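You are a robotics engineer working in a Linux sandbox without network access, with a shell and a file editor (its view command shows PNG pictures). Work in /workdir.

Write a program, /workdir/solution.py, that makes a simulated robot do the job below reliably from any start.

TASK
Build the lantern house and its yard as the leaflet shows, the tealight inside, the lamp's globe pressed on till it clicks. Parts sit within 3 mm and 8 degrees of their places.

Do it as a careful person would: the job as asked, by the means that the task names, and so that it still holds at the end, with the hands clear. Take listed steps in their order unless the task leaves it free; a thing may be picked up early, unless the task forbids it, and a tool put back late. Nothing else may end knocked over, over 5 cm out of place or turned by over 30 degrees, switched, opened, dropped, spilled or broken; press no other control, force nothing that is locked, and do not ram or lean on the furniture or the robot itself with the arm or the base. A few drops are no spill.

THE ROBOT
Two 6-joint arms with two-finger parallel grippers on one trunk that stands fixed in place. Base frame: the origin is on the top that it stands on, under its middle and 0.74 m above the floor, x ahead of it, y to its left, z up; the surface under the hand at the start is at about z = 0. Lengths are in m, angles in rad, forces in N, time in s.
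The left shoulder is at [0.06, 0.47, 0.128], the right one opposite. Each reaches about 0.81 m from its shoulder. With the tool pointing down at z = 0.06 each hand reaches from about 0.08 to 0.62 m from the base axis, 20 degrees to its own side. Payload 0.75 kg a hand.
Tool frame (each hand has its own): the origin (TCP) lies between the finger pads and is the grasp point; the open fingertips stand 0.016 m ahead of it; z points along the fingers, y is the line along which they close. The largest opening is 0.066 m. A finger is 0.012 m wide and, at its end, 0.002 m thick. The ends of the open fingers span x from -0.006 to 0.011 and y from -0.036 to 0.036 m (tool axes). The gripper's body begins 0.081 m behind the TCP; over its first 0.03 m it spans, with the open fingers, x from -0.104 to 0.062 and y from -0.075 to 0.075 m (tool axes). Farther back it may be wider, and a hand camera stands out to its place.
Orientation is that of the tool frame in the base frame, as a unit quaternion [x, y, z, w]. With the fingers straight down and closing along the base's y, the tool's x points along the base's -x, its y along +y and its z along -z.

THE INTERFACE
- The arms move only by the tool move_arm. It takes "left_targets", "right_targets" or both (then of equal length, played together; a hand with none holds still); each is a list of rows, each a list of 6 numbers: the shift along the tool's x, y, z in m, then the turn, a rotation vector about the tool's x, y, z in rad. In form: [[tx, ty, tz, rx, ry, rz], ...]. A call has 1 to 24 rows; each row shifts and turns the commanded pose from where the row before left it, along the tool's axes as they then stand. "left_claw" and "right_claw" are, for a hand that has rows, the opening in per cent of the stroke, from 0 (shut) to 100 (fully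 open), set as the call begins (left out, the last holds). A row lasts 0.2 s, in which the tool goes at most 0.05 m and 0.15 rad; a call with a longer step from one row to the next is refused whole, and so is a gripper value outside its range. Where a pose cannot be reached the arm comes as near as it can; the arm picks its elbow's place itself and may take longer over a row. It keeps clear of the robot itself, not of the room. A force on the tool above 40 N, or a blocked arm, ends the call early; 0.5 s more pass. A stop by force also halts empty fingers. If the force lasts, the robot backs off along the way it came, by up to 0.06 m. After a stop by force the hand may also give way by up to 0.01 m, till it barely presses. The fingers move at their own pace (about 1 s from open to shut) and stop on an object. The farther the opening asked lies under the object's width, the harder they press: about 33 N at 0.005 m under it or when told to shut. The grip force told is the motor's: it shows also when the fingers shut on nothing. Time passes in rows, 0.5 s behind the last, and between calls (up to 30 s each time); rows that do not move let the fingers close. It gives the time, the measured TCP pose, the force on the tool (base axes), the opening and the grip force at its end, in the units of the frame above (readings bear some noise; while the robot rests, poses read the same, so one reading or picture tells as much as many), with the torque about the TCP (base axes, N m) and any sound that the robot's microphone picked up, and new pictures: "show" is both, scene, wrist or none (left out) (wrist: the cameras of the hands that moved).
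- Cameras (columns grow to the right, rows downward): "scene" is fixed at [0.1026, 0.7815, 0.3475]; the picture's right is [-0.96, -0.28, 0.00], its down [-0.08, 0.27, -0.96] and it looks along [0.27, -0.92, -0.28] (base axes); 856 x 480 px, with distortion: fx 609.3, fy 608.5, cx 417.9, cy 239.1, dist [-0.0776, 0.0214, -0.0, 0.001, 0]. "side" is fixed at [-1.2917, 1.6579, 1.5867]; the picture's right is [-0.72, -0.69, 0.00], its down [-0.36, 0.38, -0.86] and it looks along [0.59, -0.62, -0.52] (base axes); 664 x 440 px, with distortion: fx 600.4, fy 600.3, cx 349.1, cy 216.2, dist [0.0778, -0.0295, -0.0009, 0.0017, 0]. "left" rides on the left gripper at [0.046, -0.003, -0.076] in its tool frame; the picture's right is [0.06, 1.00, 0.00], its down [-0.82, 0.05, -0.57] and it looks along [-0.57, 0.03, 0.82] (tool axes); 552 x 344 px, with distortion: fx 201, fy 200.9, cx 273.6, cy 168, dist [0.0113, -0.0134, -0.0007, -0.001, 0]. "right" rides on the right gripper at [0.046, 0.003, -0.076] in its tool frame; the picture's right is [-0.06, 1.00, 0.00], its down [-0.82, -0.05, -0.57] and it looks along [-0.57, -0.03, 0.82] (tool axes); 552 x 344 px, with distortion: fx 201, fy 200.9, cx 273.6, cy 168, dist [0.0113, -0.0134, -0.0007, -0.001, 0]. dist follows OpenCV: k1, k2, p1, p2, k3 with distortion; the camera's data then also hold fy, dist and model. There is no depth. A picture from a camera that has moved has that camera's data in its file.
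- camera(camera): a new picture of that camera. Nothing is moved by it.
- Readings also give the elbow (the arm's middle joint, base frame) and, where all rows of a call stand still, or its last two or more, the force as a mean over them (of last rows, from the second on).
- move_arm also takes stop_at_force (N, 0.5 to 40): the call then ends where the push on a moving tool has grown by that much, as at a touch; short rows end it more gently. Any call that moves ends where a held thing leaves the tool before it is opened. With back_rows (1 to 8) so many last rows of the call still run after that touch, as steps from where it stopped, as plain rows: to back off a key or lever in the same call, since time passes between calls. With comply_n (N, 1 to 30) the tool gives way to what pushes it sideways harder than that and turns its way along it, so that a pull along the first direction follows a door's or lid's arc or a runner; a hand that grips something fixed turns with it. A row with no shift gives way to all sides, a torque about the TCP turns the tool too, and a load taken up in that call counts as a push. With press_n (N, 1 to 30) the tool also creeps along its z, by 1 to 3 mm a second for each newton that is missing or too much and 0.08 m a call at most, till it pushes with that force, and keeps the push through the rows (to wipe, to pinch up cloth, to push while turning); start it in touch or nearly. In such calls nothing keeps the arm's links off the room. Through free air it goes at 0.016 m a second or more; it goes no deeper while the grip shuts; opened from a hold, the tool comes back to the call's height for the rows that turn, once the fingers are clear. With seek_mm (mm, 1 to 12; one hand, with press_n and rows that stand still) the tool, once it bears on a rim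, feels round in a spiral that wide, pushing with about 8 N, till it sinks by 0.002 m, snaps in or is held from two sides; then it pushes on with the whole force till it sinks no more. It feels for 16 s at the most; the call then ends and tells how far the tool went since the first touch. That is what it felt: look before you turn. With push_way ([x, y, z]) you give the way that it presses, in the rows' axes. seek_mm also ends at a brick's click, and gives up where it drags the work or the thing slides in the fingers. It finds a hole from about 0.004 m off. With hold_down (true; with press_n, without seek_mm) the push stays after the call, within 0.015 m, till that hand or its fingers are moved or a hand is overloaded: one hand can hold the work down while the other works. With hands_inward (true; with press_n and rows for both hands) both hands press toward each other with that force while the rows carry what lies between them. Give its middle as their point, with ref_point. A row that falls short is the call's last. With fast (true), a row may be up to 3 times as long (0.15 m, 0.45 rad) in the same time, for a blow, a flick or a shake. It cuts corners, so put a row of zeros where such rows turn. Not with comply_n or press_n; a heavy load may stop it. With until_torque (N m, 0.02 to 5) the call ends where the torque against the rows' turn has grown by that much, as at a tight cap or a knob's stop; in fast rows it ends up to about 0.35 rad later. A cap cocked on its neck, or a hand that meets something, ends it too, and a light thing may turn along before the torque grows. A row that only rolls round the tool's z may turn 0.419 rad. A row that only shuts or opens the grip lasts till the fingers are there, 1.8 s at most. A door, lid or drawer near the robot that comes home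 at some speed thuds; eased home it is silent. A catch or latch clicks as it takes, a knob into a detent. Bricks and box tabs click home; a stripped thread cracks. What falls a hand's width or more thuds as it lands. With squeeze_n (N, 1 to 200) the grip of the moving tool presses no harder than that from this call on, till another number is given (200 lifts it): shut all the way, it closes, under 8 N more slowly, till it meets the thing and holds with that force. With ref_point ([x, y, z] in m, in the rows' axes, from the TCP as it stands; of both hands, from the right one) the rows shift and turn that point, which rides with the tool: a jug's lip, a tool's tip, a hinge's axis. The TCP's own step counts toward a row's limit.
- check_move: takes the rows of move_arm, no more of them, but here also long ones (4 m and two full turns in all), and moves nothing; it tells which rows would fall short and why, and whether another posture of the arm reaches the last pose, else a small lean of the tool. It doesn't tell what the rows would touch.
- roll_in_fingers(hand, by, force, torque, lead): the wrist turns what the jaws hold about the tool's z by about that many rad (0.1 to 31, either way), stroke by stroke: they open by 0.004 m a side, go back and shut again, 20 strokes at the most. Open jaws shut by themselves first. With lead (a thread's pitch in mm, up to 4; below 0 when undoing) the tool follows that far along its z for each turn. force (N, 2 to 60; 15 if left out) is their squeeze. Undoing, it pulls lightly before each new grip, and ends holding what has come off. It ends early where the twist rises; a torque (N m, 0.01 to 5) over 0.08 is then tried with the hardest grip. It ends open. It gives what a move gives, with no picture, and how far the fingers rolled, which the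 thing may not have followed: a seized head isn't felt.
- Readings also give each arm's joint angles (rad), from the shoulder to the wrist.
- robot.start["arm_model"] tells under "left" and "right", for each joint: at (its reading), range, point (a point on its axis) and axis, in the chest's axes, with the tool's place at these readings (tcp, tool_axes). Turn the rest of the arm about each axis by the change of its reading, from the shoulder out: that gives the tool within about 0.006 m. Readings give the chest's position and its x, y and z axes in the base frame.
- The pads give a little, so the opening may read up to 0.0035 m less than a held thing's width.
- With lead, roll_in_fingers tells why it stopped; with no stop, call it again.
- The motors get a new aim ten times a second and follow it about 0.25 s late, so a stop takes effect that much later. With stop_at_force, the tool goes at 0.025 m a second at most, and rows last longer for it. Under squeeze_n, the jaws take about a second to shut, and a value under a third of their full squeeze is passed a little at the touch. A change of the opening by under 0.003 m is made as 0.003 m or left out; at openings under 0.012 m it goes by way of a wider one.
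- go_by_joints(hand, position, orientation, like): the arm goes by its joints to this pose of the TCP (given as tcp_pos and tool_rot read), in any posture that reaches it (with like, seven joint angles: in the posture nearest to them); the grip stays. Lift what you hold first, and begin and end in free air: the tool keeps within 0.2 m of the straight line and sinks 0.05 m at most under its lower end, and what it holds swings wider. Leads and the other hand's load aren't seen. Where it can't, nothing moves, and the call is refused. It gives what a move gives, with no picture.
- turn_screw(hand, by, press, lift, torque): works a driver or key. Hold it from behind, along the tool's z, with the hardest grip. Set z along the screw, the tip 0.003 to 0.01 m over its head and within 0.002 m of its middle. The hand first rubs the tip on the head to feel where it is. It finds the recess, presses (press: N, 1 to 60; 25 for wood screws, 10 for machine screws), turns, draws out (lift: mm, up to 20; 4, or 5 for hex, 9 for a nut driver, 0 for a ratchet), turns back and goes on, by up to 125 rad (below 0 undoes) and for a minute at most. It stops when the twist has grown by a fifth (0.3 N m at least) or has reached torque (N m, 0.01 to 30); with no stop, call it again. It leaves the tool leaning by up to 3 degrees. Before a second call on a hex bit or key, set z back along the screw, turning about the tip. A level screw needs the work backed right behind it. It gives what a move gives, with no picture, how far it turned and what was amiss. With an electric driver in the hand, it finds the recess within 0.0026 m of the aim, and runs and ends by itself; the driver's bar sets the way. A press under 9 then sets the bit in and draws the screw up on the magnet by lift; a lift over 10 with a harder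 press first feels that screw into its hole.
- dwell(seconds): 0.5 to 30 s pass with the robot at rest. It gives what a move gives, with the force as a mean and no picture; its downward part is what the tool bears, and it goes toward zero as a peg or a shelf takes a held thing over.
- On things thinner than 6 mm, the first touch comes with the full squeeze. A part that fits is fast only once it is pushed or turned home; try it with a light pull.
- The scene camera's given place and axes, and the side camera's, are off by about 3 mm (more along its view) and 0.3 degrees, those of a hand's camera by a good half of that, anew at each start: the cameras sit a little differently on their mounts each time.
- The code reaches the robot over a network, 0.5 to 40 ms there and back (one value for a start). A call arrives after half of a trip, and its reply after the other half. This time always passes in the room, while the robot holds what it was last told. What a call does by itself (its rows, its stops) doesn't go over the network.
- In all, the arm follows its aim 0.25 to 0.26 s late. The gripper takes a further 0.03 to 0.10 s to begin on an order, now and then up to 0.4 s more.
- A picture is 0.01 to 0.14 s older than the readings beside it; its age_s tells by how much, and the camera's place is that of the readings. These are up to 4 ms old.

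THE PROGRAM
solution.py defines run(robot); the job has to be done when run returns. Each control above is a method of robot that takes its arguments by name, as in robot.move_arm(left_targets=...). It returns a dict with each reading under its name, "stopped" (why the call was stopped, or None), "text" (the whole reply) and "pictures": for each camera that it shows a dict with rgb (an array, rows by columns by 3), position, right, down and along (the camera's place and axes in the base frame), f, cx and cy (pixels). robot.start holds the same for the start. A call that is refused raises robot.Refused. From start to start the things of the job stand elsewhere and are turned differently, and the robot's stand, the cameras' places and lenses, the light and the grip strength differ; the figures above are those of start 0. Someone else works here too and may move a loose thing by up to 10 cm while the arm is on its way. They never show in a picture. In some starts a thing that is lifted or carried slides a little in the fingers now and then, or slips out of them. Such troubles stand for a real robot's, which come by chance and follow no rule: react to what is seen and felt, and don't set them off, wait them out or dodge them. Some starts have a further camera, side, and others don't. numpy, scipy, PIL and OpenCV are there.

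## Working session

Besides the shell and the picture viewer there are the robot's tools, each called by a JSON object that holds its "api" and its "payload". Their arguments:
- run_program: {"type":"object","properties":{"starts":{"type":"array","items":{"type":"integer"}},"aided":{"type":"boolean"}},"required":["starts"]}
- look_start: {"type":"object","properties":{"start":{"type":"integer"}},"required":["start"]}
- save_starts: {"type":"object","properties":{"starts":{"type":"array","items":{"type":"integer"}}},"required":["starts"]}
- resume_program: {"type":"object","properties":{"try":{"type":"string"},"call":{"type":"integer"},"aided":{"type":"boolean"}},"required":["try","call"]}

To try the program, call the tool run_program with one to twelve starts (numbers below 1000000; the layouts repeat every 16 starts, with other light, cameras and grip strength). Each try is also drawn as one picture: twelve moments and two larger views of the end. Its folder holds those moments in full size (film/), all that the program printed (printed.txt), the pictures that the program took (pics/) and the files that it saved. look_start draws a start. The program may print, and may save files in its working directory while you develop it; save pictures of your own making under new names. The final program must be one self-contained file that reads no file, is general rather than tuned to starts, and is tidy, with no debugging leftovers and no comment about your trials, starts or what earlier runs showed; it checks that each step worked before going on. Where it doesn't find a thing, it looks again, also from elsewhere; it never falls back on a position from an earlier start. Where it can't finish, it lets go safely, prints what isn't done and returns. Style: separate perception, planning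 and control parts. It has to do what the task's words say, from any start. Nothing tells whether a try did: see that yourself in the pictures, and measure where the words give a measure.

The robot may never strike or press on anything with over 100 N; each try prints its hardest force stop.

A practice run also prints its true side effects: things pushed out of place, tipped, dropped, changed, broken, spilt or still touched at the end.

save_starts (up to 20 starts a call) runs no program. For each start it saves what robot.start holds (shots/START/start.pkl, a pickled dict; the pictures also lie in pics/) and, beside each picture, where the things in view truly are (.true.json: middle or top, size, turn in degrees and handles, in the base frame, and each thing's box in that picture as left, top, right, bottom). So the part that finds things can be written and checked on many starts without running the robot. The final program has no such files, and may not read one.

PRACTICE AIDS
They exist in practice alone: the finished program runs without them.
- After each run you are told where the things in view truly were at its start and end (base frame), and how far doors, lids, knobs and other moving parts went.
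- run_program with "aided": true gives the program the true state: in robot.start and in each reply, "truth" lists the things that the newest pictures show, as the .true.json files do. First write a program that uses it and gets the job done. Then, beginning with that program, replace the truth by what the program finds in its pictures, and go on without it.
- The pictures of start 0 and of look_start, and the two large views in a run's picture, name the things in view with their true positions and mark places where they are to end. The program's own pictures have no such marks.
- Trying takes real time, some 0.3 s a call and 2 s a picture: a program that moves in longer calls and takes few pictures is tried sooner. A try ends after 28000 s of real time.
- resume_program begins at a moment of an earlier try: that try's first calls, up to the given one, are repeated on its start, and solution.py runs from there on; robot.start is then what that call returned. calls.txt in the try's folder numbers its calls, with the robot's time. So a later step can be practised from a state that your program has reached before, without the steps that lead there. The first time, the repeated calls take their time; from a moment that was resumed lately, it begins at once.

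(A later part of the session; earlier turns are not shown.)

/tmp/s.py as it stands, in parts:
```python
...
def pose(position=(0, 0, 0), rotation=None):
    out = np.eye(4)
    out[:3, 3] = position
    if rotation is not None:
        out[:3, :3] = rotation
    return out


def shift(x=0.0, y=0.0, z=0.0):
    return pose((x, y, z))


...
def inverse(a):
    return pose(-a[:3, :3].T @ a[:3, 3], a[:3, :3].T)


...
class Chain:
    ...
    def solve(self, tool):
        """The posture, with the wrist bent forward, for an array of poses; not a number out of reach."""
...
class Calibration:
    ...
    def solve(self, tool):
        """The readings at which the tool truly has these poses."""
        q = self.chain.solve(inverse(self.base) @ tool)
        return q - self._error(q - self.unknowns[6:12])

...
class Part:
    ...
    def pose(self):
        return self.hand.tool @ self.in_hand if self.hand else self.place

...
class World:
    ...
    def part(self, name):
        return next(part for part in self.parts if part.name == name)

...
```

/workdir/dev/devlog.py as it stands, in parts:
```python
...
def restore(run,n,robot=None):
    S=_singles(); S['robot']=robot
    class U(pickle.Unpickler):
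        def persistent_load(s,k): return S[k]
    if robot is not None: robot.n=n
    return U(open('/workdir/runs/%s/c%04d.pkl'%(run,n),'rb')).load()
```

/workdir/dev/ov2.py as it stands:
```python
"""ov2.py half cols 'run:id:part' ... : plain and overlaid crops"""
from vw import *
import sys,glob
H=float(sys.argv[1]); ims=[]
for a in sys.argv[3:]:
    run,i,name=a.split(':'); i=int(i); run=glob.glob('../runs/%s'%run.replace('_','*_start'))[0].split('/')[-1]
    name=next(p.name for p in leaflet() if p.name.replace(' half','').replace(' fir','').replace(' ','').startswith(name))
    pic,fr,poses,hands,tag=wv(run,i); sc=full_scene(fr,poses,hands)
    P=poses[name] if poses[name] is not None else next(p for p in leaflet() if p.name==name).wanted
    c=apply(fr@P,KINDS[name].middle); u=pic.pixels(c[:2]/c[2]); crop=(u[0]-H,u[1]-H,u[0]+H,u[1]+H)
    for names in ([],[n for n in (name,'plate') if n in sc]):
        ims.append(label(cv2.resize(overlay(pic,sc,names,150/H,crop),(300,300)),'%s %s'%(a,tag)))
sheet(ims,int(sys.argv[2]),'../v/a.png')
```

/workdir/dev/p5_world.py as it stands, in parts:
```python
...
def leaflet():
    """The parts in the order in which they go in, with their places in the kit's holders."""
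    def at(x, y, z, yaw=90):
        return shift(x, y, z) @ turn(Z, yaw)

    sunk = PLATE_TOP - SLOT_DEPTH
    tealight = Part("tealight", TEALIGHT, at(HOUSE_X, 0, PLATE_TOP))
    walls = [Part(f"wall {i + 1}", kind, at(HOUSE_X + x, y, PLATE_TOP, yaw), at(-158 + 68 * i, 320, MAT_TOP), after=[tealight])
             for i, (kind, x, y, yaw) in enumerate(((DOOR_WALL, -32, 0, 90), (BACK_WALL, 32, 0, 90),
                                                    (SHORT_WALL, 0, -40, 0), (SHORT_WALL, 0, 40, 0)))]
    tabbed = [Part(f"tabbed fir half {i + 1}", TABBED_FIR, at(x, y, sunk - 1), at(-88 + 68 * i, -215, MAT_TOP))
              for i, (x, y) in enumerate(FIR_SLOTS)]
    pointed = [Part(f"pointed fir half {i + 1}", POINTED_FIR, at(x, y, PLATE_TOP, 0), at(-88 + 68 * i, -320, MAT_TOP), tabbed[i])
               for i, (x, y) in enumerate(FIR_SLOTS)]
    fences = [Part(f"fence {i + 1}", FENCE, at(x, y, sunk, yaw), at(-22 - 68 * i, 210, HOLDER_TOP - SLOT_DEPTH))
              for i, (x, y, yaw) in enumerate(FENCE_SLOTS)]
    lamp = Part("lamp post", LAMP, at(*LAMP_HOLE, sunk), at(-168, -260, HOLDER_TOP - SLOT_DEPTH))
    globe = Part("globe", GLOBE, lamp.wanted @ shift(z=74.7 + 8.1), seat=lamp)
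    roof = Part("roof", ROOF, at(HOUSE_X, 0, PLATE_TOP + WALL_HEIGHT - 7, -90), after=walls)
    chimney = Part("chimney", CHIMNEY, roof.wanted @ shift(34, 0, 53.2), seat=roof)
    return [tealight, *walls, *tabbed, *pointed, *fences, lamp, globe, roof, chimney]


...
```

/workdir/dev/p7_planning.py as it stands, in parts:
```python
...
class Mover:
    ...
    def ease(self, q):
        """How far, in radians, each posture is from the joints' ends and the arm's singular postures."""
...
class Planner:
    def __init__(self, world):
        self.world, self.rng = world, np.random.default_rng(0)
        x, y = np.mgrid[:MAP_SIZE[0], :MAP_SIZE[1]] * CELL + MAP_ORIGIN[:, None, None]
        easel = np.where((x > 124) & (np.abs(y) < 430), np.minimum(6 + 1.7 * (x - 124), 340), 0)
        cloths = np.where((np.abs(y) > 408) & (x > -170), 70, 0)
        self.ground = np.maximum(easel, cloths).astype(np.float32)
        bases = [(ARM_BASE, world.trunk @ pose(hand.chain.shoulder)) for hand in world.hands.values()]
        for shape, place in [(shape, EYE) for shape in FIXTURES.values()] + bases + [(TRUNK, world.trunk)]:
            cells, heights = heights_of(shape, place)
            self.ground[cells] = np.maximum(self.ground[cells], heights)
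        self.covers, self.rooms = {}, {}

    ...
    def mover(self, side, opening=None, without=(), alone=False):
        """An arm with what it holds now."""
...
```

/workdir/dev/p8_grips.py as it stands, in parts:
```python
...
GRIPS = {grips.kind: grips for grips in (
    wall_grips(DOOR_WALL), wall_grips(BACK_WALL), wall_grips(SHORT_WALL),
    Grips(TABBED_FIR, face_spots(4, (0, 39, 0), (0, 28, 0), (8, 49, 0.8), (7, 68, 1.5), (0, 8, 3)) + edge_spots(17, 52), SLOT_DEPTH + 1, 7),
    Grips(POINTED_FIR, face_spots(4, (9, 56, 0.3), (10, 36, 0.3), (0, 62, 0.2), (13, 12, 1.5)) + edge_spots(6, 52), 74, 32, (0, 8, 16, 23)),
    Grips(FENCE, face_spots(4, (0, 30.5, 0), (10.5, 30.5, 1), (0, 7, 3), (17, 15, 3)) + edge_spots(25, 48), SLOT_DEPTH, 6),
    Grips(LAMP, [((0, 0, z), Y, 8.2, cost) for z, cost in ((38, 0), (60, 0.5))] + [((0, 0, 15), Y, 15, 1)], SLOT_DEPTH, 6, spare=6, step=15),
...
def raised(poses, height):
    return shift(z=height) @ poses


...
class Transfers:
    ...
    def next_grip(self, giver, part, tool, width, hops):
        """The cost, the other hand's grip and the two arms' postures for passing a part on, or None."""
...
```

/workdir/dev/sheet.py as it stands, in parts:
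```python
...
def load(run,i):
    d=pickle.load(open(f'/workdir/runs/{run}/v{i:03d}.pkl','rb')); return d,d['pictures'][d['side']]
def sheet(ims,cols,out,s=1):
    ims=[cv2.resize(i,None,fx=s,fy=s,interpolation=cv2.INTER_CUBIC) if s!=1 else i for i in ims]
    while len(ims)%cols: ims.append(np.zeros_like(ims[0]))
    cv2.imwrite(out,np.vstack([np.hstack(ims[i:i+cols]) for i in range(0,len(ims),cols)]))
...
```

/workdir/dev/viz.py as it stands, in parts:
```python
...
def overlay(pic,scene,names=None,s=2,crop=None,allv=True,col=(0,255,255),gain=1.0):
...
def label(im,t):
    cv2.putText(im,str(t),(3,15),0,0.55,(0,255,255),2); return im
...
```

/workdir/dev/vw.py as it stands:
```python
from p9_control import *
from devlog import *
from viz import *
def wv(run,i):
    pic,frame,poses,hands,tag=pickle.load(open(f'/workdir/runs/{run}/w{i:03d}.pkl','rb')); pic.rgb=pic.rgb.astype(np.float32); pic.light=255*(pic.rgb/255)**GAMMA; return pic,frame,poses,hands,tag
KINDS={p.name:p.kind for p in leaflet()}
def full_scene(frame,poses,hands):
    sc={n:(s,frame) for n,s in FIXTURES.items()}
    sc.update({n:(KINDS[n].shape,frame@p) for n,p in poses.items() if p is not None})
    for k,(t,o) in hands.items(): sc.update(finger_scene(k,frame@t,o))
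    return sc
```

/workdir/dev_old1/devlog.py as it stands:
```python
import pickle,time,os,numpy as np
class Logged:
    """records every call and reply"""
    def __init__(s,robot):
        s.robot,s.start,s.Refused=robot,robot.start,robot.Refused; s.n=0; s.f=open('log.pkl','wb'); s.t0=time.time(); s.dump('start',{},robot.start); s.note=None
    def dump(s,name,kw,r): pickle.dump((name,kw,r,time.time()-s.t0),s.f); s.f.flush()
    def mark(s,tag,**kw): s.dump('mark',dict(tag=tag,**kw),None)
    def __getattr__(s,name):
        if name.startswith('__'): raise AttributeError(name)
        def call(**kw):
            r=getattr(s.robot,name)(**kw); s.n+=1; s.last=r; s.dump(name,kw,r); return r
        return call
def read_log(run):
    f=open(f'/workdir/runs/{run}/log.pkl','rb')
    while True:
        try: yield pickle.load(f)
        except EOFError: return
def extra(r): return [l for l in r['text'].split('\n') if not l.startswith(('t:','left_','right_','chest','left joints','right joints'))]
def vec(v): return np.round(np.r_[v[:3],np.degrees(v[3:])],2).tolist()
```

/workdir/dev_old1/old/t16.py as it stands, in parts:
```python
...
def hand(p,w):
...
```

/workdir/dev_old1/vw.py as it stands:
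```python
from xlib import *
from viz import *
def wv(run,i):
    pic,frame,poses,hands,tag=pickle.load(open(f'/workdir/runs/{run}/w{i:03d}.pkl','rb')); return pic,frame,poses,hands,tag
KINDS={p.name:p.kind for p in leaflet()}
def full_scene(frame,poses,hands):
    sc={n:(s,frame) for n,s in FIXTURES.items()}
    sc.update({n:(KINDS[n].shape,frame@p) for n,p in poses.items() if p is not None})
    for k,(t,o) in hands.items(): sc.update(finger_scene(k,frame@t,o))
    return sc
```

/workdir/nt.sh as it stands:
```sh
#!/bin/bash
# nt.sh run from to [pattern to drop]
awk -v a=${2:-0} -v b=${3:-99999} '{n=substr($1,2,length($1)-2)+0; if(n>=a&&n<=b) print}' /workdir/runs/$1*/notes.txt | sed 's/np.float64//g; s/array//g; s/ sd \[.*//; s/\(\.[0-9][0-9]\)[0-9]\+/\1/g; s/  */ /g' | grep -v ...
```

```bash
cd /workdir; ./nt.sh 021_start33 345 371 | grep view;  ./nt.sh 021_start40 310 338 | grep view; for s in 35 38 42 43 46; do echo "-- $s"; grep -E "set pointed|fit tabbed.*|RESULT pointed" runs/021_start$s/notes.txt | awk '/set pointed/{print p; print} /fit tabbed/{p=$0}' | sed 's/np.float64//g; s/ sd \[.*//; s/ fir half//'; done
```

```text
[348] view 91 right m 0.00 n 0 [-0.0, -0.0, 0.0, 0.0, 0.0, 0.0]
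[350] view 92 left m 0.75 n 211 [-0.16, 0.01, 98.0, 0.0, 0.0, 0.22]
[367] view 93 right m 0.42 n 80 [0.79, 0.26, -0.05, 0.05, 0.06, 0.11]
[368] view 94 left m 0.81 n 132 [-0.17, 0.01, 56.0, 0.0, 0.0, 0.15]
[370] view 95 right m 0.00 n 0 [0.0, 0.0, 0.0, 0.0, 0.0, 0.0]
[371] view 96 left m 0.55 n 161 [-0.21, 0.2, 65.0, 0.0, 0.0, 0.17]
[314] view 70 right m 0.00 n 0 [-0.0, -0.0, 0.0, 0.0, 0.0, -0.0]
[316] view 71 left m 0.85 n 229 [0.1, -0.11, 139.0, 0.0, 0.0, 0.01]
[333] view 72 right m 0.63 n 83 [0.02, -0.02, 84.0, 0.0, 0.0, -0.0]
[334] view 73 left m 0.92 n 145 [0.08, -0.08, 63.0, 0.0, 0.0, -0.03]
[336] view 74 right m 0.00 n 0 [0.0, 0.0, 0.0, 0.0, 0.0, 0.0]
[337] view 75 left m 0.81 n 268 [0.14, -0.16, 136.0, 0.0, 0.0, 0.05]
-- 35
[330] fit tabbed 2 m 0.95 n 99 [0.01, -0.06, -0.01, 0.47, 0.39, 0.17]
[345] set pointed 2 23 [-0.55, -0.26, 36.22, -0.35, -0.2, 0.27]
[348] fit tabbed 2 m 0.93 n 99 [0.04, 0.15, -0.06, -0.08, -0.21, 0.06]
[368] set pointed 2 23 [-0.76, -1.23, 34.69, 0.07, 0.43, -0.81]
[371] fit tabbed 2 m 0.80 n 89 [0.23, -1.94, 0.18, 3.13, 0.06, 0.0]
[383] set pointed 2 23 [-0.93, -0.33, 22.38, -0.07, 1.2, -0.59]
[400] fit tabbed 3 m 0.86 n 133 [-0.12, 0.72, -0.05, -1.18, -0.05, 0.61]
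[414] set pointed 3 23 [0.32, 0.85, 23.43, 0.63, 0.59, -0.07]
-- 38
[306] fit tabbed 1 m 0.94 n 60 [-0.16, 0.34, -0.05, 0.07, -0.46, 0.49]
[317] set pointed 1 23 [-0.21, 1.23, 21.3, 0.02, -0.55, -0.45]
[334] fit tabbed 2 m 0.86 n 155 [-0.24, 0.07, 0.2, -0.21, -0.28, 0.0]
[347] set pointed 2 23 [-0.21, 0.85, 21.73, 0.29, -0.04, -0.81]
[365] fit tabbed 3 m 0.81 n 136 [-0.09, -0.16, -0.04, 0.37, 0.04, -0.2]
[379] set pointed 3 23 [0.56, -0.52, 21.85, -0.42, 0.32, -1.65]
-- 42
[347] fit tabbed 1 m 1.00 n 217 [0.23, 1.51, -0.08, -1.35, 0.62, -0.42]
[362] set pointed 1 23 [0.4, -0.6, 70.5, 0.09, 0.17, -0.15]
[365] fit tabbed 1 m 0.94 n 162 [-0.18, -2.82, 0.08, 2.84, 0.3, 2.2]
[375] set pointed 1 23 [0.15, 0.79, 77.32, 0.0, 0.09, -0.62]
[378] fit tabbed 1 m 0.90 n 189 [-0.06, -0.17, 0.09, -0.08, -0.66, 0.48]
[397] set pointed 1 23 [1.14, 0.9, 23.32, 0.82, -0.6, -0.32]
[414] fit tabbed 2 m 0.71 n 98 [0.13, 0.08, 0.04, -0.0, 0.14, 0.48]
[432] set pointed 2 23 [1.38, -1.47, 24.3, -0.2, -0.48, -0.93]
[453] fit tabbed 3 m 0.81 n 100 [-0.06, -0.26, 0.25, -0.34, -0.01, -0.36]
[467] set pointed 3 23 [0.61, 1.0, 17.9, 0.06, -0.69, 0.24]
-- 43
[388] fit tabbed 2 m 0.86 n 114 [0.23, -0.11, -0.14, 0.5, 0.21, 0.85]
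[404] set pointed 2 23 [-0.15, 1.97, 23.12, 0.67, 0.67, 1.39]
[421] fit tabbed 3 m 0.86 n 100 [-0.04, -0.13, -0.1, -0.16, -0.29, -0.0]
[433] set pointed 3 23 [-0.9, 1.06, 22.17, 0.38, 0.82, 0.25]
-- 46
[391] fit tabbed 1 m 0.87 n 122 [-0.23, 0.43, -0.05, 0.21, -0.4, -0.18]
[405] set pointed 1 23 [0.1, 2.73, 20.84, 1.14, 0.32, 0.16]
[408] fit tabbed 1 m 0.98 n 146 [-0.26, -0.24, -0.08, -0.21, -0.44, -0.1]
[425] set pointed 1 23 [-1.04, 0.31, 22.66, 0.96, 0.41, 0.79]
[443] fit tabbed 2 m 0.92 n 122 [-0.0, 0.07, 0.1, 0.11, -0.27, -0.25]
[460] set pointed 2 23 [-0.36, -1.15, 23.07, -0.4, 0.84, -0.35]
[480] fit tabbed 3 m 0.86 n 143 [0.0, -0.07, 0.1, 0.55, -0.13, -0.14]
[497] set pointed 3 23 [0.88, 1.65, 23.61, 1.05, 0.22, -0.24]
```

```bash
cd /workdir/dev; python ov2.py 110 4 021_33:92:pointed1 021_33:94:pointed1 021_33:96:tabbed1 021_40:71:pointed1 021_40:73:pointed1 021_40:72:pointed1
```

```text
(no output)
```

View /workdir/v/a.png

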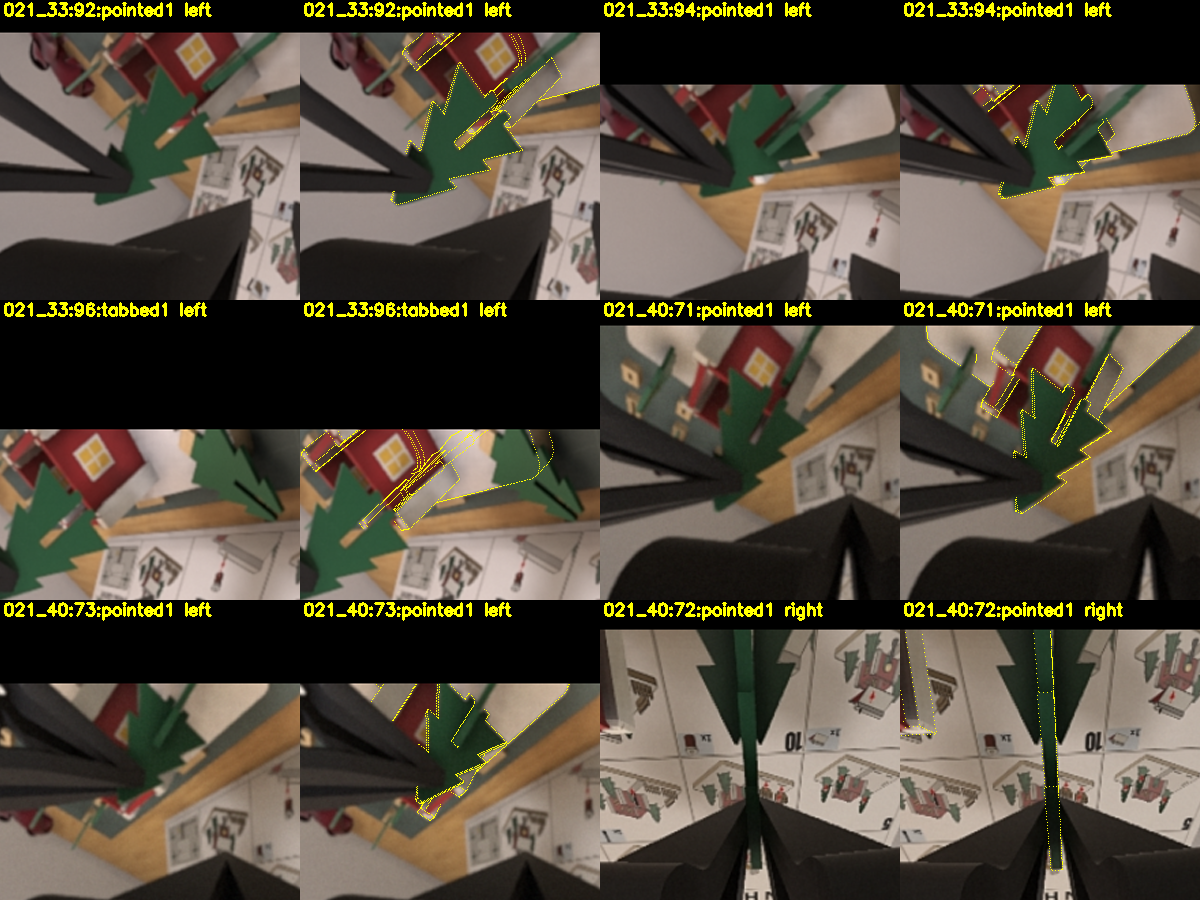

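```bash
cd /workdir; ./nt.sh 021_start35 281 316 'miss'; echo;  ./nt.sh 021_start36 262 300 'miss' | tail -22; echo; ./nt.sh 021_start46 171 221 'miss|lower'
```

```text
[281] view 65 left m 0.77 n 226 [-0.02, -0.01, 141.0, 0.0, 0.0, 0.02]
[281] fit tabbed fir half 3 m 0.98 n 352 [-0.25, -0.5, 0.04, 1.01, 0.08, -0.08]
[281] RESULT tabbed fir half 3 [0.4 0.04 1.01]
[281] ===== pointed fir half 1 850s
[281] plan pointed fir half 1 right 10.52 direct inf [ 0. 0. 62.] [-0.38 0. -0.92]
[283] view 66 right m 0.98 n 452 [-0.01, -0.03, 75.0, 0.0, 0.0, 0.02]
[283] fit pointed fir half 1 m 0.91 n 67 [2.01, 0.57, 0.05, 0.49, -2.24, -0.1]
[288] closed pointed fir half 1 3.40 4
[294] view 67 right m 0.92 n 525 [-0.08, -0.06, 266.0, 0.0, 0.0, -0.01]
[295] view 68 left m 0.83 n 341 [0.03, -0.01, 200.0, 0.0, 0.0, 0.01]
[295] fit pointed fir half 1 m 0.90 n 70 [-2.18, 0.36, -0.41, -0.46, -1.37, -1.29]
[295] TROUBLE out of the left arm's reach
[295] ===== trouble 895s
[300] view 69 right m 0.90 n 520 [-0.07, -0.03, 265.0, 0.0, 0.0, 0.01]
[301] view 70 left m 0.82 n 321 [-0.02, 0.0, 223.0, 0.0, 0.0, -0.0]
[301] fit pointed fir half 1 m 1.00 n 117 [0.56, 0.14, 0.27, -0.29, 3.27, -0.11]
[301] TROUBLE out of the left arm's reach
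[301] ===== trouble 921s
[305] view 71 right m 0.92 n 531 [-0.08, -0.06, 269.0, 0.0, 0.0, 0.02]
[306] view 72 left m 0.85 n 400 [-0.02, -0.0, 261.0, 0.0, 0.0, 0.02]
[306] fit pointed fir half 1 m 1.00 n 81 [-0.16, -0.1, 0.35, -0.02, -0.33, 0.12]
[306] TROUBLE out of the left arm's reach
[306] ===== trouble 939s
[311] view 73 right m 0.91 n 526 [-0.07, -0.05, 267.0, 0.0, 0.0, 0.02]
[312] view 74 left m 0.88 n 453 [0.02, -0.02, 296.0, 0.0, 0.0, 0.04]
[312] fit pointed fir half 1 m 1.00 n 82 [0.23, 0.1, -0.02, 0.0, -0.13, -0.16]
[312] TROUBLE out of the left arm's reach
[312] ===== trouble 962s
[316] ===== pointed fir half 2 976s
[316] plan pointed fir half 2 right 3.03 direct 3.03 [ 0. 0. 62.] [-0.13 0. -0.99]

[291] lower 16.50 [ 0.41 -0.18 -1.02]
[292] lower 12.00 [ 0.48 -0.13 3.48]
[294] lower 12.00 [0.1 0.68 3.58]
[296] lower 12.00 [0.01 0.01 3.52]
[297] view 81 right m 0.92 n 314 [-0.1, -0.02, 208.0, 0.0, 0.0, -0.05]
[298] view 82 left m 0.84 n 294 [0.06, 0.01, 244.0, 0.0, 0.0, 0.03]
[298] fit tabbed fir half 1 m 0.97 n 325 [0.3, -0.52, -2.28, 0.27, -0.92, 0.19]
[298] set tabbed fir half 1 0 [0.96, -0.28, 0.27, 0.45, -1.69, 0.07]
[299] TROUBLE out of the right arm's reach
[299] ===== trouble 941s
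[299] TROUBLE out of the right arm's reach
[299] ===== trouble 941s
[299] TROUBLE out of the right arm's reach
[299] ===== trouble 941s
[299] TROUBLE out of the right arm's reach
[299] ===== trouble 941s
[299] TROUBLE out of the right arm's reach
[299] ===== trouble 941s
[299] TROUBLE out of the right arm's reach
[299] ===== trouble 941s
[299] ===== tabbed fir half 2 941s
[299] plan tabbed fir half 2 right 1.26 direct 1.26 [ 0. 0. 39.] [-0.26 0. -0.97]

[171] view 47 right m 0.77 n 376 [0.02, -0.01, 298.0, 0.0, 0.0, -0.01]
[171] fit wall 2 m 0.86 n 201 [-0.08, 0.31, -0.29, 0.6, -0.19, -0.28]
[171] RESULT wall 2 [0.65 0.28 0.69]
[171] ===== wall 3 604s
[171] plan wall 3 left 11.56 direct inf [-8. 0. 52.] [ 0.61 -0. -0.79]
[174] view 48 left m 0.81 n 267 [0.0, 0.0, 0.0, 0.0, 0.0, 0.0]
[174] fit wall 3 m 0.63 n 113 [-0.85, 0.19, 0.05, 0.22, -0.52, -0.4]
[180] closed wall 3 3.70 5.00
[186] view 49 left m 0.74 n 137 [0.07, 0.01, 100.0, 0.0, 0.0, 0.04]
[187] view 50 right m 0.94 n 235 [0.02, 0.0, 140.0, 0.0, 0.0, 0.01]
[187] fit wall 3 m 0.91 n 213 [-2.09, 0.38, 4.01, -0.3, -0.08, -0.03]
[192] closed wall 3 3.70 5.00
[198] view 51 right m 0.88 n 276 [-0.03, -0.09, 63.0, 0.0, 0.0, -0.02]
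[200] view 52 left m 0.74 n 298 [0.01, 0.01, 274.0, 0.0, 0.0, 0.02]
[200] fit wall 3 m 0.88 n 291 [-0.86, 0.44, -2.24, 0.19, -1.53, -0.51]
[216] view 53 right m 0.83 n 330 [0.17, 0.04, 137.0, 0.0, 0.0, 0.02]
[217] view 54 left m 0.70 n 262 [0.0, 0.01, 231.0, 0.0, 0.0, 0.01]
[217] fit wall 3 m 0.87 n 194 [-0.36, -0.39, -0.09, 0.71, 0.21, 0.24]
[217] set wall 3 28 [-0.23, 1.15, 27.78, 1.5, 0.12, 0.42]
[220] view 55 right m 0.81 n 231 [0.03, -0.02, 109.0, 0.0, 0.0, -0.04]
[221] view 56 left m 0.74 n 303 [0.0, 0.01, 239.0, 0.0, 0.0, 0.02]
[221] fit wall 3 m 0.52 n 113 [0.08, -0.08, 0.65, 1.39, 0.2, -0.21]
[221] RESULT wall 3 [0.7 0.66 1.42]
[221] ===== wall 4 726s
[221] plan wall 4 left 4.75 direct 4.75 [ 8. 0. 52.] [ 0.79 0. -0.61]
```

```bash
cd /workdir/dev; cat > t13.py <<'EOF'
from p11_job import *
import p8_grips; p8_grips.note=print
b=restore('021_start35',295); part=b.world.part('pointed fir half 1')
plan=b.transfers.next_grip('right',part,inverse(part.in_hand),part.width,1); print(plan[0],plan[1],plan[2][:2])
grip=GRIPS[part.kind].tools[plan[1]]; print(grip)
for s in SIDES: print(s,b.arms[s].hand.q, b.planner.mover(s).ease(b.arms[s].hand.q))
h=b.arms['left'].hand
for back in (70,25,0): print(h.solve(part.pose@grip@shift(z=-back)))
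print(inverse(part.pose)@h.tool); print(h.chain.limits, h.chain.straight)
b=restore('021_start36',299); h=b.arms['right'].hand; m=b.planner.mover('right'); print(h.q,m.ease(h.q),b.arms['right'].meant)
for back in (0,10,25,35): print(h.solve(raised(h.tool,back)))
print(h.tool)
EOF
python t13.py
```

```text
9.884243052970731 689 [[[ 0.88  0.23  1.9   1.25  0.97  1.78]
  [-1.02  0.23  1.81 -0.8   0.91  0.7 ]]

 [[ 0.94  0.48  1.73  1.44  1.34  1.86]
  [-1.05  0.11  2.04 -1.12  0.96  0.51]]]
[[ -0.5    0.     0.87 -21.21]
 [ -0.     1.    -0.     0.  ]
 [ -0.87  -0.    -0.5   20.78]
 [  0.     0.     0.     1.  ]]
left [-1.6   0.28  1.6   0.87  1.3  -0.36] 0.8149682186106818
right [ 0.55 -0.    1.25  0.01  1.6   0.  ] 0.515001609120688
[nan nan nan nan nan nan]
[nan nan nan nan nan nan]
[nan nan nan nan nan nan]
[[   0.3     0.95    0.03 -117.39]
 [   0.86   -0.26   -0.44  354.63]
 [  -0.41    0.15   -0.9   -35.9 ]
 [   0.      0.      0.      1.  ]]
[[-3.05  3.05]
 [-1.82  1.22]
 [ 0.03  3.11]
 [-3.05  3.05]
 [-1.83  2.2 ]
 [-3.05  3.05]] 0.1960860603244976
[ 0.9   0.99  0.51  0.27  1.34 -0.69] 0.01495257447448034 [ 0.9   0.99  0.51  0.28  1.33 -0.7 ]
[ 0.9   0.99  0.51  0.27  1.34 -0.69]
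[ 0.9   1.    0.46  0.26  1.38 -0.68]
[ 0.9   1.04  0.33  0.26  1.46 -0.66]
[nan nan nan nan nan nan]
[[ -0.    -1.    -0.    44.22]
 [ -0.92   0.     0.4  103.98]
 [ -0.4    0.    -0.92  79.  ]
 [  0.     0.     0.     1.  ]]
```

```bash
cd /workdir; ./nt.sh 021_start35 527 720 'miss|lower|view' | cut -c1-130; echo; ./nt.sh 021_start42 585 630 'miss|lower|view'| cut -c1-130
```

```text
[527] fit lamp post m 0.99 n 99 [-0.06, 0.19, 0.47, -0.31, 0.03, -0.0]
[527] RESULT lamp post [0.09 0.47 0.32]
[527] ===== globe 1441s
[532] fit globe m 0.66 n 76 [0.07, -0.37, 0.58, -1.84, 3.0, -0.32]
[532] find globe ((3.25), 0.66, 76, ([-202.89, -330.24, 18.91]), ([0.04, 0.02, 1. ]))
[532] plan globe right 2.69 direct 2.69 [0. 0. 0.] [-0. -0.5 -0.87]
[534] fit globe m 0.71 n 35 [-0.03, -0.06, 0.15, -0.08, -0.13, 0.07]
[539] closed globe 19.80 20
[545] fit lamp post m 0.91 n 41 [0.13, 0.27, 0.05, -0.16, 0.65, -0.04]
[545] fit globe m 0.75 n 44 [-1.63, 0.91, 3.21, -0.62, -0.07, 0.07]
[557] fit globe m 0.65 n 37 [1.2, -0.97, 2.15, 1.37, 0.45, -0.24]
[557] set globe 3 [2.17, -1.99, 7.91, -0.28, -0.16, 0.42]
[560] fit lamp post m 0.83 n 65 [-0.31, 2.15, -0.04, -4.22, -1.53, -0.03]
[560] fit globe m 0.63 n 32 [-0.07, -0.3, 1.25, -0.42, -0.25, 0.01]
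[575] fit globe m 0.85 n 40 [-0.06, -0.07, 1.9, 0.58, -0.18, 0.11]
[575] set globe 3 [-2.02, 3.72, 6.18, -0.19, -0.78, 0.22]
[578] fit lamp post m 0.96 n 48 [0.17, -2.4, -0.12, 4.3, 0.53, -0.13]
[578] fit globe m 0.72 n 34 [-0.33, -0.26, -1.03, -0.02, -0.14, 0.07]
[588] fit globe m 0.73 n 36 [0.38, -0.04, 0.23, -0.69, 0.55, 0.09]
[588] set globe 3 [-0.28, 0.94, 11.74, -2.37, 0.1, 0.48]
[591] fit lamp post m 0.92 n 47 [-0.0, 0.01, -0.02, 0.1, 0.11, -0.03]
[591] fit globe m 0.72 n 36 [-0.2, 0.41, 0.22, 0.09, -0.03, 0.04]
[605] fit globe m 0.76 n 41 [0.17, 0.29, -1.19, 4.18, -0.04, 0.08]
[605] set globe 3 [-0.03, -0.79, 10.47, 2.27, -0.81, 0.59]
[608] fit lamp post m 0.92 n 45 [0.02, 0.09, -0.0, -0.1, 0.22, -0.03]
[608] fit globe m 0.70 n 31 [0.01, -0.33, 1.04, 0.72, 0.17, 0.03]
[619] fit globe m 0.77 n 33 [-0.02, 0.51, 0.71, 0.33, 0.09, 0.01]
[619] set globe 3 [-0.61, 1.89, 11.42, -1.16, -0.41, 0.51]
[622] fit lamp post m 0.85 n 45 [0.05, -0.21, -0.0, -0.12, 0.21, -0.05]
[622] fit globe m 0.75 n 33 [-0.1, 0.16, -0.48, 0.92, 0.06, -0.02]
[633] fit globe m 0.60 n 26 [-0.02, 0.26, 0.24, 0.86, 0.13, -0.04]
[633] set globe 3 [0.04, 1.41, 11.79, -0.57, -0.59, 0.52]
[636] TROUBLE the globe did not go in
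[636] ===== trouble 1798s
[643] fit lamp post m 0.95 n 87 [-0.25, -0.37, 0.15, 0.68, -0.16, 0.05]
[643] fit globe m 0.50 n 21 [0.5, -0.35, -0.18, -0.22, 0.55, -0.14]
[655] fit globe m 0.65 n 28 [-0.47, 0.39, 0.86, 0.2, -0.14, -0.14]
[655] set globe 3 [-0.89, -0.0, 12.23, -1.02, -0.78, 0.36]
[658] fit lamp post m 0.94 n 77 [0.06, -0.02, 0.04, -0.08, -0.13, -0.02]
[658] fit globe m 0.67 n 28 [-0.36, -0.01, -0.39, -0.61, -0.24, 0.17]
[671] fit globe m 0.61 n 27 [0.31, 0.12, 1.25, 1.09, 0.36, -0.14]
[671] set globe 3 [-0.39, 1.0, 11.53, -0.46, -0.43, 0.26]
[674] fit lamp post m 0.89 n 67 [-0.02, 1.8, -0.17, -2.93, -0.17, -0.15]
[674] fit globe m 0.64 n 28 [-0.08, 0.38, 0.17, -0.62, 0.08, -0.02]
[687] fit globe m 0.42 n 18 [-0.25, -0.35, -0.06, 1.02, -0.33, 0.01]
[687] TROUBLE the globe was not seen in the fingers
[687] ===== trouble 1996s
[694] fit lamp post m 0.91 n 59 [0.13, -1.39, -0.43, 2.89, 0.72, 0.21]
[694] fit globe m 0.53 n 27 [0.53, -1.23, 4.86, 0.89, 0.73, -0.16]
[708] fit globe m 0.57 n 33 [-0.69, -2.0, 3.88, 4.15, -0.99, 0.14]
[708] set globe 3 [-2.06, -5.69, 17.89, 2.64, -1.7, 0.23]
[711] fit lamp post m 0.45 n 38 [-0.31, -0.53, 0.06, -1.06, 0.94, -0.01]
[711] fit globe m 0.69 n 37 [0.01, 1.81, 4.06, -1.07, 0.16, 0.08]
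[717] stopped in row 10 (right hand): the held thing left the tool; the commanded pose is now the measured one
[717] TROUBLE the right arm was stopped: stopped in row 10 (right hand): the held thing left the tool; the commanded pose is now t
[717] ===== trouble 2131s

[585] fit lamp post m 0.98 n 143 [-0.12, -0.06, 0.18, -0.15, 0.01, -0.14]
[585] RESULT lamp post [0.21 0.18 0.15]
[585] ===== globe 1573s
[590] fit globe m 0.46 n 53 [-0.17, -0.03, 0.79, 1.1, 1.23, 0.09]
[590] find globe ((1.03), 0.45, 53, ([-279.71, -273.25, 9.91]), ([-0.02, -0.01, 1. ]))
[590] plan globe right 2.67 direct 2.67 [0. 0. 0.] [ 0.25 -0.43 -0.87]
[593] fit globe m 0.52 n 25 [0.54, -0.96, 0.07, 0.0, -0.03, -0.11]
[598] closed globe 19.60 20
[604] fit lamp post m 1.00 n 94 [-0.15, 0.07, -0.0, 0.26, 0.01, -0.01]
[604] fit globe m 0.57 n 39 [0.02, 0.27, -0.38, 0.35, 0.11, 0.02]
[611] fit globe m 0.56 n 38 [-0.67, -0.16, -0.49, 1.11, 0.6, -0.0]
[611] set globe 3 [-0.59, -0.06, 1.62, 1.01, 0.29, 0.11]
[615] fit globe m 0.62 n 60 [0.04, 0.08, 1.85, -0.05, 0.02, 0.0]
[615] RESULT globe [0.2 2.03 0.14]
[618] fit globe m 0.60 n 26 [0.07, -0.45, 0.68, -0.04, 0.02, -0.02]
[622] press 6 [ 1.17 0.59 -1.63]
[623] heard: snap
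[623] press 10 [ 0.75 0.7 -2.54]
[629] fit globe m 0.48 n 58 [0.12, 0.19, -1.74, -0.0, -0.0, -0.0]
[629] RESULT globe [0.51 0.96 0.17]
[629] ===== roof 1646s
[629] ===== chimney 1646s
```

```bash
cd /workdir; grep -h "survey" runs/021_start{38,43,46,42}/notes.txt | sed 's/np.float64//g; s/array//g; s/np.float32//g' | cut -c1-200; ./nt.sh 021_start38 498 517 'miss|lower' | cut -c1-130; python - <<'EOF'
import json,glob
for s in (6,11,14,3,10,8):
    seen={}
    for f in glob.glob(f'/workdir/shots/{s}/pics/*.true.json'):
        d=json.load(open(f))
        for t in (d if isinstance(d,list) else d.get('things',d.get('truth',[]))):
            seen[t.get('name')]=t
    print(s,[(k,v) for k,v in seen.items() if 'glob' in k or 'chim' in k])
EOF
```

```text
[18] survey roof [((4.2), 0.99, ([-237.,   16.,   40.]))]
[18] survey tealight [((2.59), 0.82, ([-211., -186.,   26.]))]
[18] survey chimney [((2.2), 0.78, ([-111.,  -78.,   22.]))]
[18] survey globe []
[18] survey roof [((2.69), 0.98, ([-175.,    6.,   42.]))]
[18] survey tealight [((1.69), 0.6, ([-232., -201.,   26.])), ((1.79), 0.8, ([-232., -207.,   23.])), ((0.77), 0.45, ([112., -77.,  34.])), ((1.46), 0.69, ([121., -46.,  34.])), ((1.86), 0.9, ([-232.,
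[18] survey chimney [((2.49), 0.85, ([-260.,   60.,   13.]))]
[18] survey globe [((0.93), 0.8, ([-296., -372.,   10.]))]
[18] survey roof [((4.74), 0.99, ([-256.,   86.,   38.]))]
[18] survey tealight [((1.2), 0.67, ([122.,  88.,  36.])), ((0.88), 0.45, ([ 117., -103.,   17.])), ((0.97), 0.79, ([-230., -206.,   26.]))]
[18] survey chimney [((2.75), 0.91, ([-251., -139.,   13.]))]
[18] survey globe [((4.37), 1.0, ([-209., -348.,   18.]))]
[18] survey roof [((3.24), 1.0, ([-230.,  104.,   40.]))]
[18] survey tealight [((1.42), 1.0, ([-205., -171.,   27.])), ((2.19), 0.81, ([-204., -172.,   26.]))]
[18] survey chimney [((3.03), 0.88, ([-264., -106.,   13.]))]
[18] survey globe [((1.51), 0.81, ([-280., -273.,    9.])), ((0.72), 0.52, ([-282., -270.,    9.]))]
[498] view 114 left m 0.74 n 241 [0.01, 0.01, 164.0, 0.0, 0.0, 0.0]
[498] fit lamp post m 0.99 n 146 [0.07, 0.22, 0.01, -0.1, 0.12, 0.03]
[498] RESULT lamp post [0.14 0.02 0.16]
[498] ===== globe 1291s
[501] view 115 left m 0.67 n 338 [0.03, -0.05, 129.0, 0.0, 0.0, -0.06]
[501] find globe None
[503] view 116 left m 0.80 n 277 [-0.03, 0.01, 203.0, 0.0, 0.0, -0.08]
[503] find globe None
[506] view 117 left m 0.75 n 194 [0.03, -0.07, 94.0, 0.0, 0.0, -0.06]
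[506] find globe None
[508] view 118 left m 0.99 n 214 [0.0, 0.0, 0.0, 0.0, 0.0, 0.0]
[508] find globe None
[511] view 119 right m 0.93 n 417 [0.01, -0.02, 129.0, 0.0, 0.0, 0.03]
[511] find globe None
[513] view 120 right m 0.72 n 281 [0.09, 0.04, 211.0, 0.0, 0.0, -0.04]
[513] find globe None
[515] view 121 right m 0.84 n 353 [0.31, -0.07, 153.0, 0.0, 0.0, -0.09]
[515] find globe None
[517] view 122 right m 0.87 n 218 [0.01, -0.13, 48.0, 0.0, 0.0, 0.02]
[517] find globe None
[517] TROUBLE the globe was not found
[517] ===== trouble 1332s
6 []
11 []
14 []
3 []
10 []
8 []
```

```bash
cd /workdir/dev; cat > sh2.py <<'EOF'
"""sh2.py cols scale 'run:id' ...: whole pictures"""
from vw import *
import sys,glob
ims=[]; k=float(sys.argv[2])
for a in sys.argv[3:]:
    run,i=a.split(':'); run=glob.glob('../runs/%s'%run.replace('_','*_start'))[0].split('/')[-1]
    pic,fr,poses,hands,tag=wv(run,int(i)); ims.append(label(cv2.resize(overlay(pic,{},[],1,(0,0,pic.width,pic.height)),None,fx=k,fy=k),a+' '+tag))
sheet(ims,int(sys.argv[1]),'../v/a.png')
EOF
python sh2.py 2 1 021_38:6 021_38:7 021_38:2 021_38:3; ls ../shots ../shots/6 ../shots/6/pics; python - <<'EOF'
import json
d=json.load(open('/workdir/shots/6/pics/000_side.true.json')) if __import__('os').path.exists('/workdir/shots/6/pics/000_side.true.json') else None
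print(str(d)[-900:])
EOF
```

```text
../shots:
0
1
10
11
12
13
14
15
2
3
4
5
6
7
8
9

../shots/6:
pics
start.pkl

../shots/6/pics:
000_left.json
000_left.png
000_left.true.json
000_right.json
000_right.png
000_right.true.json
000_scene.json
000_scene.png
000_scene.true.json
000_side.json
000_side.png
000_side.true.json
[389, 174, 404, 201]}, {'name': 'pointed fir half', 'centre': [0.402, -0.354, 0.049], 'size': [0.052, 0.004, 0.08], 'yaw': -90.0, 'tilt': 0, 'foot_top_z': [0.009, 0.089], 'box': [418, 158, 431, 185]}, {'name': 'tabbed fir half', 'centre': [0.47, -0.249, 0.052], 'size': [0.052, 0.004, 0.085], 'yaw': -90.0, 'tilt': 0, 'foot_top_z': [0.009, 0.094], 'box': [370, 162, 385, 188]}, {'name': 'pointed fir half', 'centre': [0.47, -0.354, 0.049], 'size': [0.052, 0.004, 0.08], 'yaw': -90.0, 'tilt': 0, 'foot_top_z': [0.009, 0.089], 'box': [399, 147, 412, 172]}, {'name': 'lamp post', 'centre': [0.254, -0.294, 0.052], 'size': [0.015, 0.015, 0.083], 'yaw': -90.0, 'tilt': 0, 'foot_top_z': [0.01, 0.093], 'box': [450, 196, 460, 221]}, {'name': 'snowy roof', 'centre': [0.185, -0.018, 0.04], 'size': [0.108, 0.094, 0.066], 'yaw': 169.0, 'tilt': 11, 'foot_top_z': [-0.004, 0.084], 'box': [361, 265, 424, 324]}]}
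```

View /workdir/v/a.png

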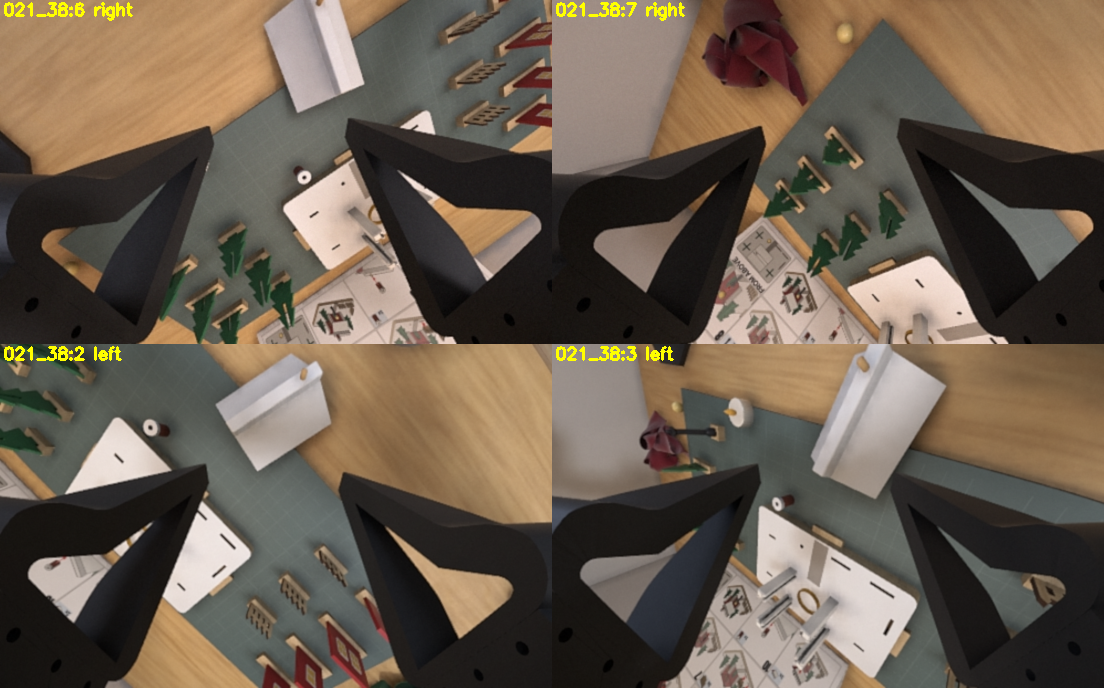

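```bash
cd /workdir; ./nt.sh 021_start43 545 570 'miss|lower' | cut -c1-130; ./nt.sh 021_start46 643 700 'miss|lower' | cut -c1-130 | head -40;  ./nt.sh 021_start35 540 562 | cut -c1-130
```

```text
[545] view 144 left m 0.75 n 232 [0.02, 0.04, 156.0, 0.0, 0.0, 0.03]
[545] fit lamp post m 0.97 n 131 [-0.13, 0.05, -0.06, -0.22, 0.04, -0.03]
[545] RESULT lamp post [0.19 0.06 0.22]
[545] ===== globe 1468s
[548] view 145 right m 1.00 n 58 [0.0, 0.0, 0.0, 0.0, 0.0, 0.0]
[550] view 146 right m 1.00 n 8 [-0.06, -0.23, -0.34, 0.05, 0.01, -0.03]
[550] fit globe m 0.19 n 17 [-0.47, -1.32, -0.21, -0.78, 0.25, 0.26]
[550] find globe None
[552] view 147 right m 0.94 n 147 [0.0, 0.0, 0.0, 0.0, 0.0, 0.0]
[552] fit globe m 1.00 n 22 [-3.06, -1.64, 0.18, -0.27, 0.09, 0.14]
[552] find globe ((1.39), 1.0, 22, ([-296.53, -372.03, 9.5 ]), ([ 0.04, -0.03, 1. ]))
[554] view 148 right m 0.99 n 152 [0.0, 0.0, 0.0, 0.0, 0.0, 0.0]
[556] view 149 right m 0.99 n 79 [0.0, 0.0, 0.0, 0.0, 0.0, 0.0]
[556] fit globe m 0.44 n 32 [-1.83, -1.93, 1.77, -0.66, 0.59, -0.06]
[556] find globe None
[558] view 150 right m 0.99 n 290 [0.0, 0.0, 0.0, 0.0, 0.0, 0.0]
[558] fit globe m 1.00 n 21 [1.78, -2.57, 0.13, -0.49, -0.34, 0.09]
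[558] find globe ((1.16), 1.0, 21, ([-296.46, -371.54, 9.8 ]), ([-0.09, 0.07, 0.99]))
[560] view 151 right m 1.00 n 236 [0.0, 0.0, 0.0, 0.0, 0.0, 0.0]
[562] view 152 right m 0.93 n 236 [0.08, -0.13, 78.0, 0.0, 0.0, -0.01]
[562] fit globe m 0.23 n 23 [0.41, -0.84, 0.09, -0.2, -0.46, 0.38]
[562] find globe None
[562] TROUBLE the globe was not found
[562] ===== trouble 1511s
[564] view 153 right m 0.97 n 291 [0.02, -0.19, 34.0, 0.0, 0.0, 0.03]
[564] fit globe m 1.00 n 19 [1.13, -2.81, -0.29, -0.11, -0.17, -0.34]
[564] find globe ((1.55), 1.0, 19, ([-296.44, -371.63, 9.48]), ([0.04, 0.08, 1. ]))
[566] view 154 right m 0.98 n 244 [0.0, 0.0, 0.0, 0.0, 0.0, 0.0]
[568] view 155 right m 1.00 n 160 [0.0, 0.0, 0.0, 0.0, 0.0, 0.0]
[568] fit globe m 0.68 n 53 [2.68, 1.66, 0.29, -0.85, -0.57, 0.81]
[568] find globe ((0.93), 0.67, 53, ([-296.16, -371.89, 9.59]), ([ 0.05, -0.01, 1. ]))
[568] plan globe left inf direct inf [0. 0. 0.] [ 0. 0. -1.]
[568] TROUBLE no grip on the globe is in reach
[568] ===== trouble 1524s
[570] view 156 right m 0.99 n 321 [0.0, 0.0, 0.0, 0.0, 0.0, 0.0]
[643] view 145 left m 0.71 n 235 [-0.08, -0.04, 149.0, 0.0, 0.0, -0.09]
[643] fit lamp post m 0.99 n 102 [0.05, 0.12, 0.27, -0.18, 0.18, -0.02]
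[643] RESULT lamp post [0.08 0.27 0.25]
[643] ===== globe 1720s
[646] view 146 right m 1.00 n 117 [0.0, 0.0, 0.0, 0.0, 0.0, 0.0]
[648] view 147 right m 1.00 n 114 [0.0, 0.0, 0.0, 0.0, 0.0, 0.0]
[648] fit globe m 0.47 n 42 [-0.01, 0.22, 0.55, -0.68, 1.73, -0.46]
[648] find globe ((1.61), 0.46, 42, ([-209.07, -348.58, 18.75]), ([0.03, 0.05, 1. ]))
[648] plan globe right 2.86 direct 2.86 [ 0. 0. -0.] [-0.25 -0.07 -0.97]
[650] view 148 right m 0.95 n 164 [0.0, 0.0, 0.0, 0.0, 0.0, 0.0]
[650] fit globe m 0.94 n 46 [0.04, -0.4, 0.2, 0.01, 0.03, 0.03]
[656] closed globe 19.70 20
[660] view 149 right m 0.83 n 402 [-0.13, 0.04, 184.0, 0.0, 0.0, -0.12]
[662] view 150 left m 0.92 n 197 [-0.05, -0.08, 58.0, 0.0, 0.0, -0.04]
[662] fit lamp post m 0.97 n 116 [0.01, -0.03, -0.13, 0.14, 0.03, -0.01]
[662] fit globe m 0.84 n 31 [-0.76, 0.75, 4.01, -0.36, 0.67, 0.1]
[674] view 151 right m 0.80 n 353 [-0.29, -0.02, 167.0, 0.0, 0.0, -0.22]
[675] view 152 left m 0.88 n 189 [-0.04, -0.12, 60.0, 0.0, 0.0, -0.01]
[675] fit globe m 0.60 n 26 [-0.37, -1.01, -0.07, 0.82, -1.0, -0.08]
[675] set globe 3 [-2.04, -0.84, 7.84, 0.84, -0.41, 0.12]
[677] view 153 right m 0.79 n 356 [-0.11, 0.02, 161.0, 0.0, 0.0, -0.13]
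[678] view 154 left m 0.88 n 197 [-0.03, -0.08, 60.0, 0.0, 0.0, -0.02]
[678] fit lamp post m 0.98 n 118 [-0.0, 0.02, -0.06, -0.18, 0.34, 0.02]
[678] fit globe m 0.84 n 32 [-0.1, 0.17, 0.69, 0.09, -0.84, -0.11]
[690] view 155 right m 0.78 n 355 [-0.12, 0.01, 174.0, 0.0, 0.0, -0.14]
[691] view 156 left m 0.86 n 192 [-0.07, -0.03, 63.0, 0.0, 0.0, 0.03]
[691] fit globe m 0.65 n 30 [0.36, -0.14, -0.39, 0.44, -0.73, -0.01]
[691] set globe 3 [-0.34, 0.18, 8.03, 0.78, -0.16, 0.41]
[693] view 157 right m 0.81 n 364 [-0.17, -0.0, 162.0, 0.0, 0.0, -0.19]
[694] view 158 left m 0.88 n 200 [-0.04, -0.06, 65.0, 0.0, 0.0, -0.02]
[694] fit lamp post m 0.94 n 101 [-0.19, -0.04, 0.05, -0.13, 0.07, -0.01]
[694] fit globe m 0.78 n 31 [0.19, 0.19, -0.09, -0.01, -0.27, -0.12]
[543] view 128 right m 0.85 n 445 [-0.0, 0.03, 177.0, 0.0, 0.0, 0.03]
[545] view 129 left m 0.87 n 167 [0.15, 0.26, 27.0, 0.0, 0.0, -0.1]
[545] fit lamp post m 0.91 n 41 [0.13, 0.27, 0.05, -0.16, 0.65, -0.04]
[545] fit globe m 0.75 n 44 [-1.63, 0.91, 3.21, -0.62, -0.07, 0.07]
[546] miss [1.25 3.98 1.52]
[547] miss [-0.24 -0.24 1.51]
[548] miss [ 1.71 -0.08 1.68]
[549] miss [-1.3 0.88 1.83]
[550] miss [-0.21 0.55 1.63]
[551] miss [0.28 0.41 1.61]
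[552] miss [ 0.52 -1. 1.73]
[553] miss [-0.05 0.23 1.55]
[554] lower 101.61 [0.49 0.79 1.57]
[555] lower 100.31 [0.71 1.21 2.79]
[556] view 130 right m 0.83 n 437 [-0.0, 0.03, 179.0, 0.0, 0.0, 0.01]
[557] view 131 left m 0.89 n 160 [0.17, 0.15, 29.0, 0.0, 0.0, -0.11]
[557] fit globe m 0.65 n 37 [1.2, -0.97, 2.15, 1.37, 0.45, -0.24]
[557] set globe 3 [2.17, -1.99, 7.91, -0.28, -0.16, 0.42]
[559] view 132 right m 0.83 n 416 [0.0, 0.03, 199.0, 0.0, 0.0, 0.0]
[560] view 133 left m 0.88 n 162 [0.19, 0.13, 33.0, 0.0, 0.0, -0.12]
[560] fit lamp post m 0.83 n 65 [-0.31, 2.15, -0.04, -4.22, -1.53, -0.03]
[560] fit globe m 0.63 n 32 [-0.07, -0.3, 1.25, -0.42, -0.25, 0.01]
[561] miss [-1.1 0.32 -2.17]
[562] miss [-0.89 -2.01 -2.84]
```

```bash
cd /workdir/dev; sed -i "s/for n in (name,'plate') if n in sc/for n in (name,'plate','lamp post') if n in sc/" ov2.py; python ov2.py 36 6 021_46:146:globe 021_46:147:globe 021_46:149:globe 021_46:150:globe 021_46:155:globe 021_46:156:globe 021_35:126:globe 021_35:129:globe 021_35:131:globe 021_43:154:globe 021_43:155:globe 021_43:146:globe; python -c "
import cv2; a=cv2.imread('../v/a.png'); cv2.imwrite('../v/a.png',cv2.resize(a,None,fx=.8,fy=.8,interpolation=cv2.INTER_AREA))"
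```

```text
(no output)
```

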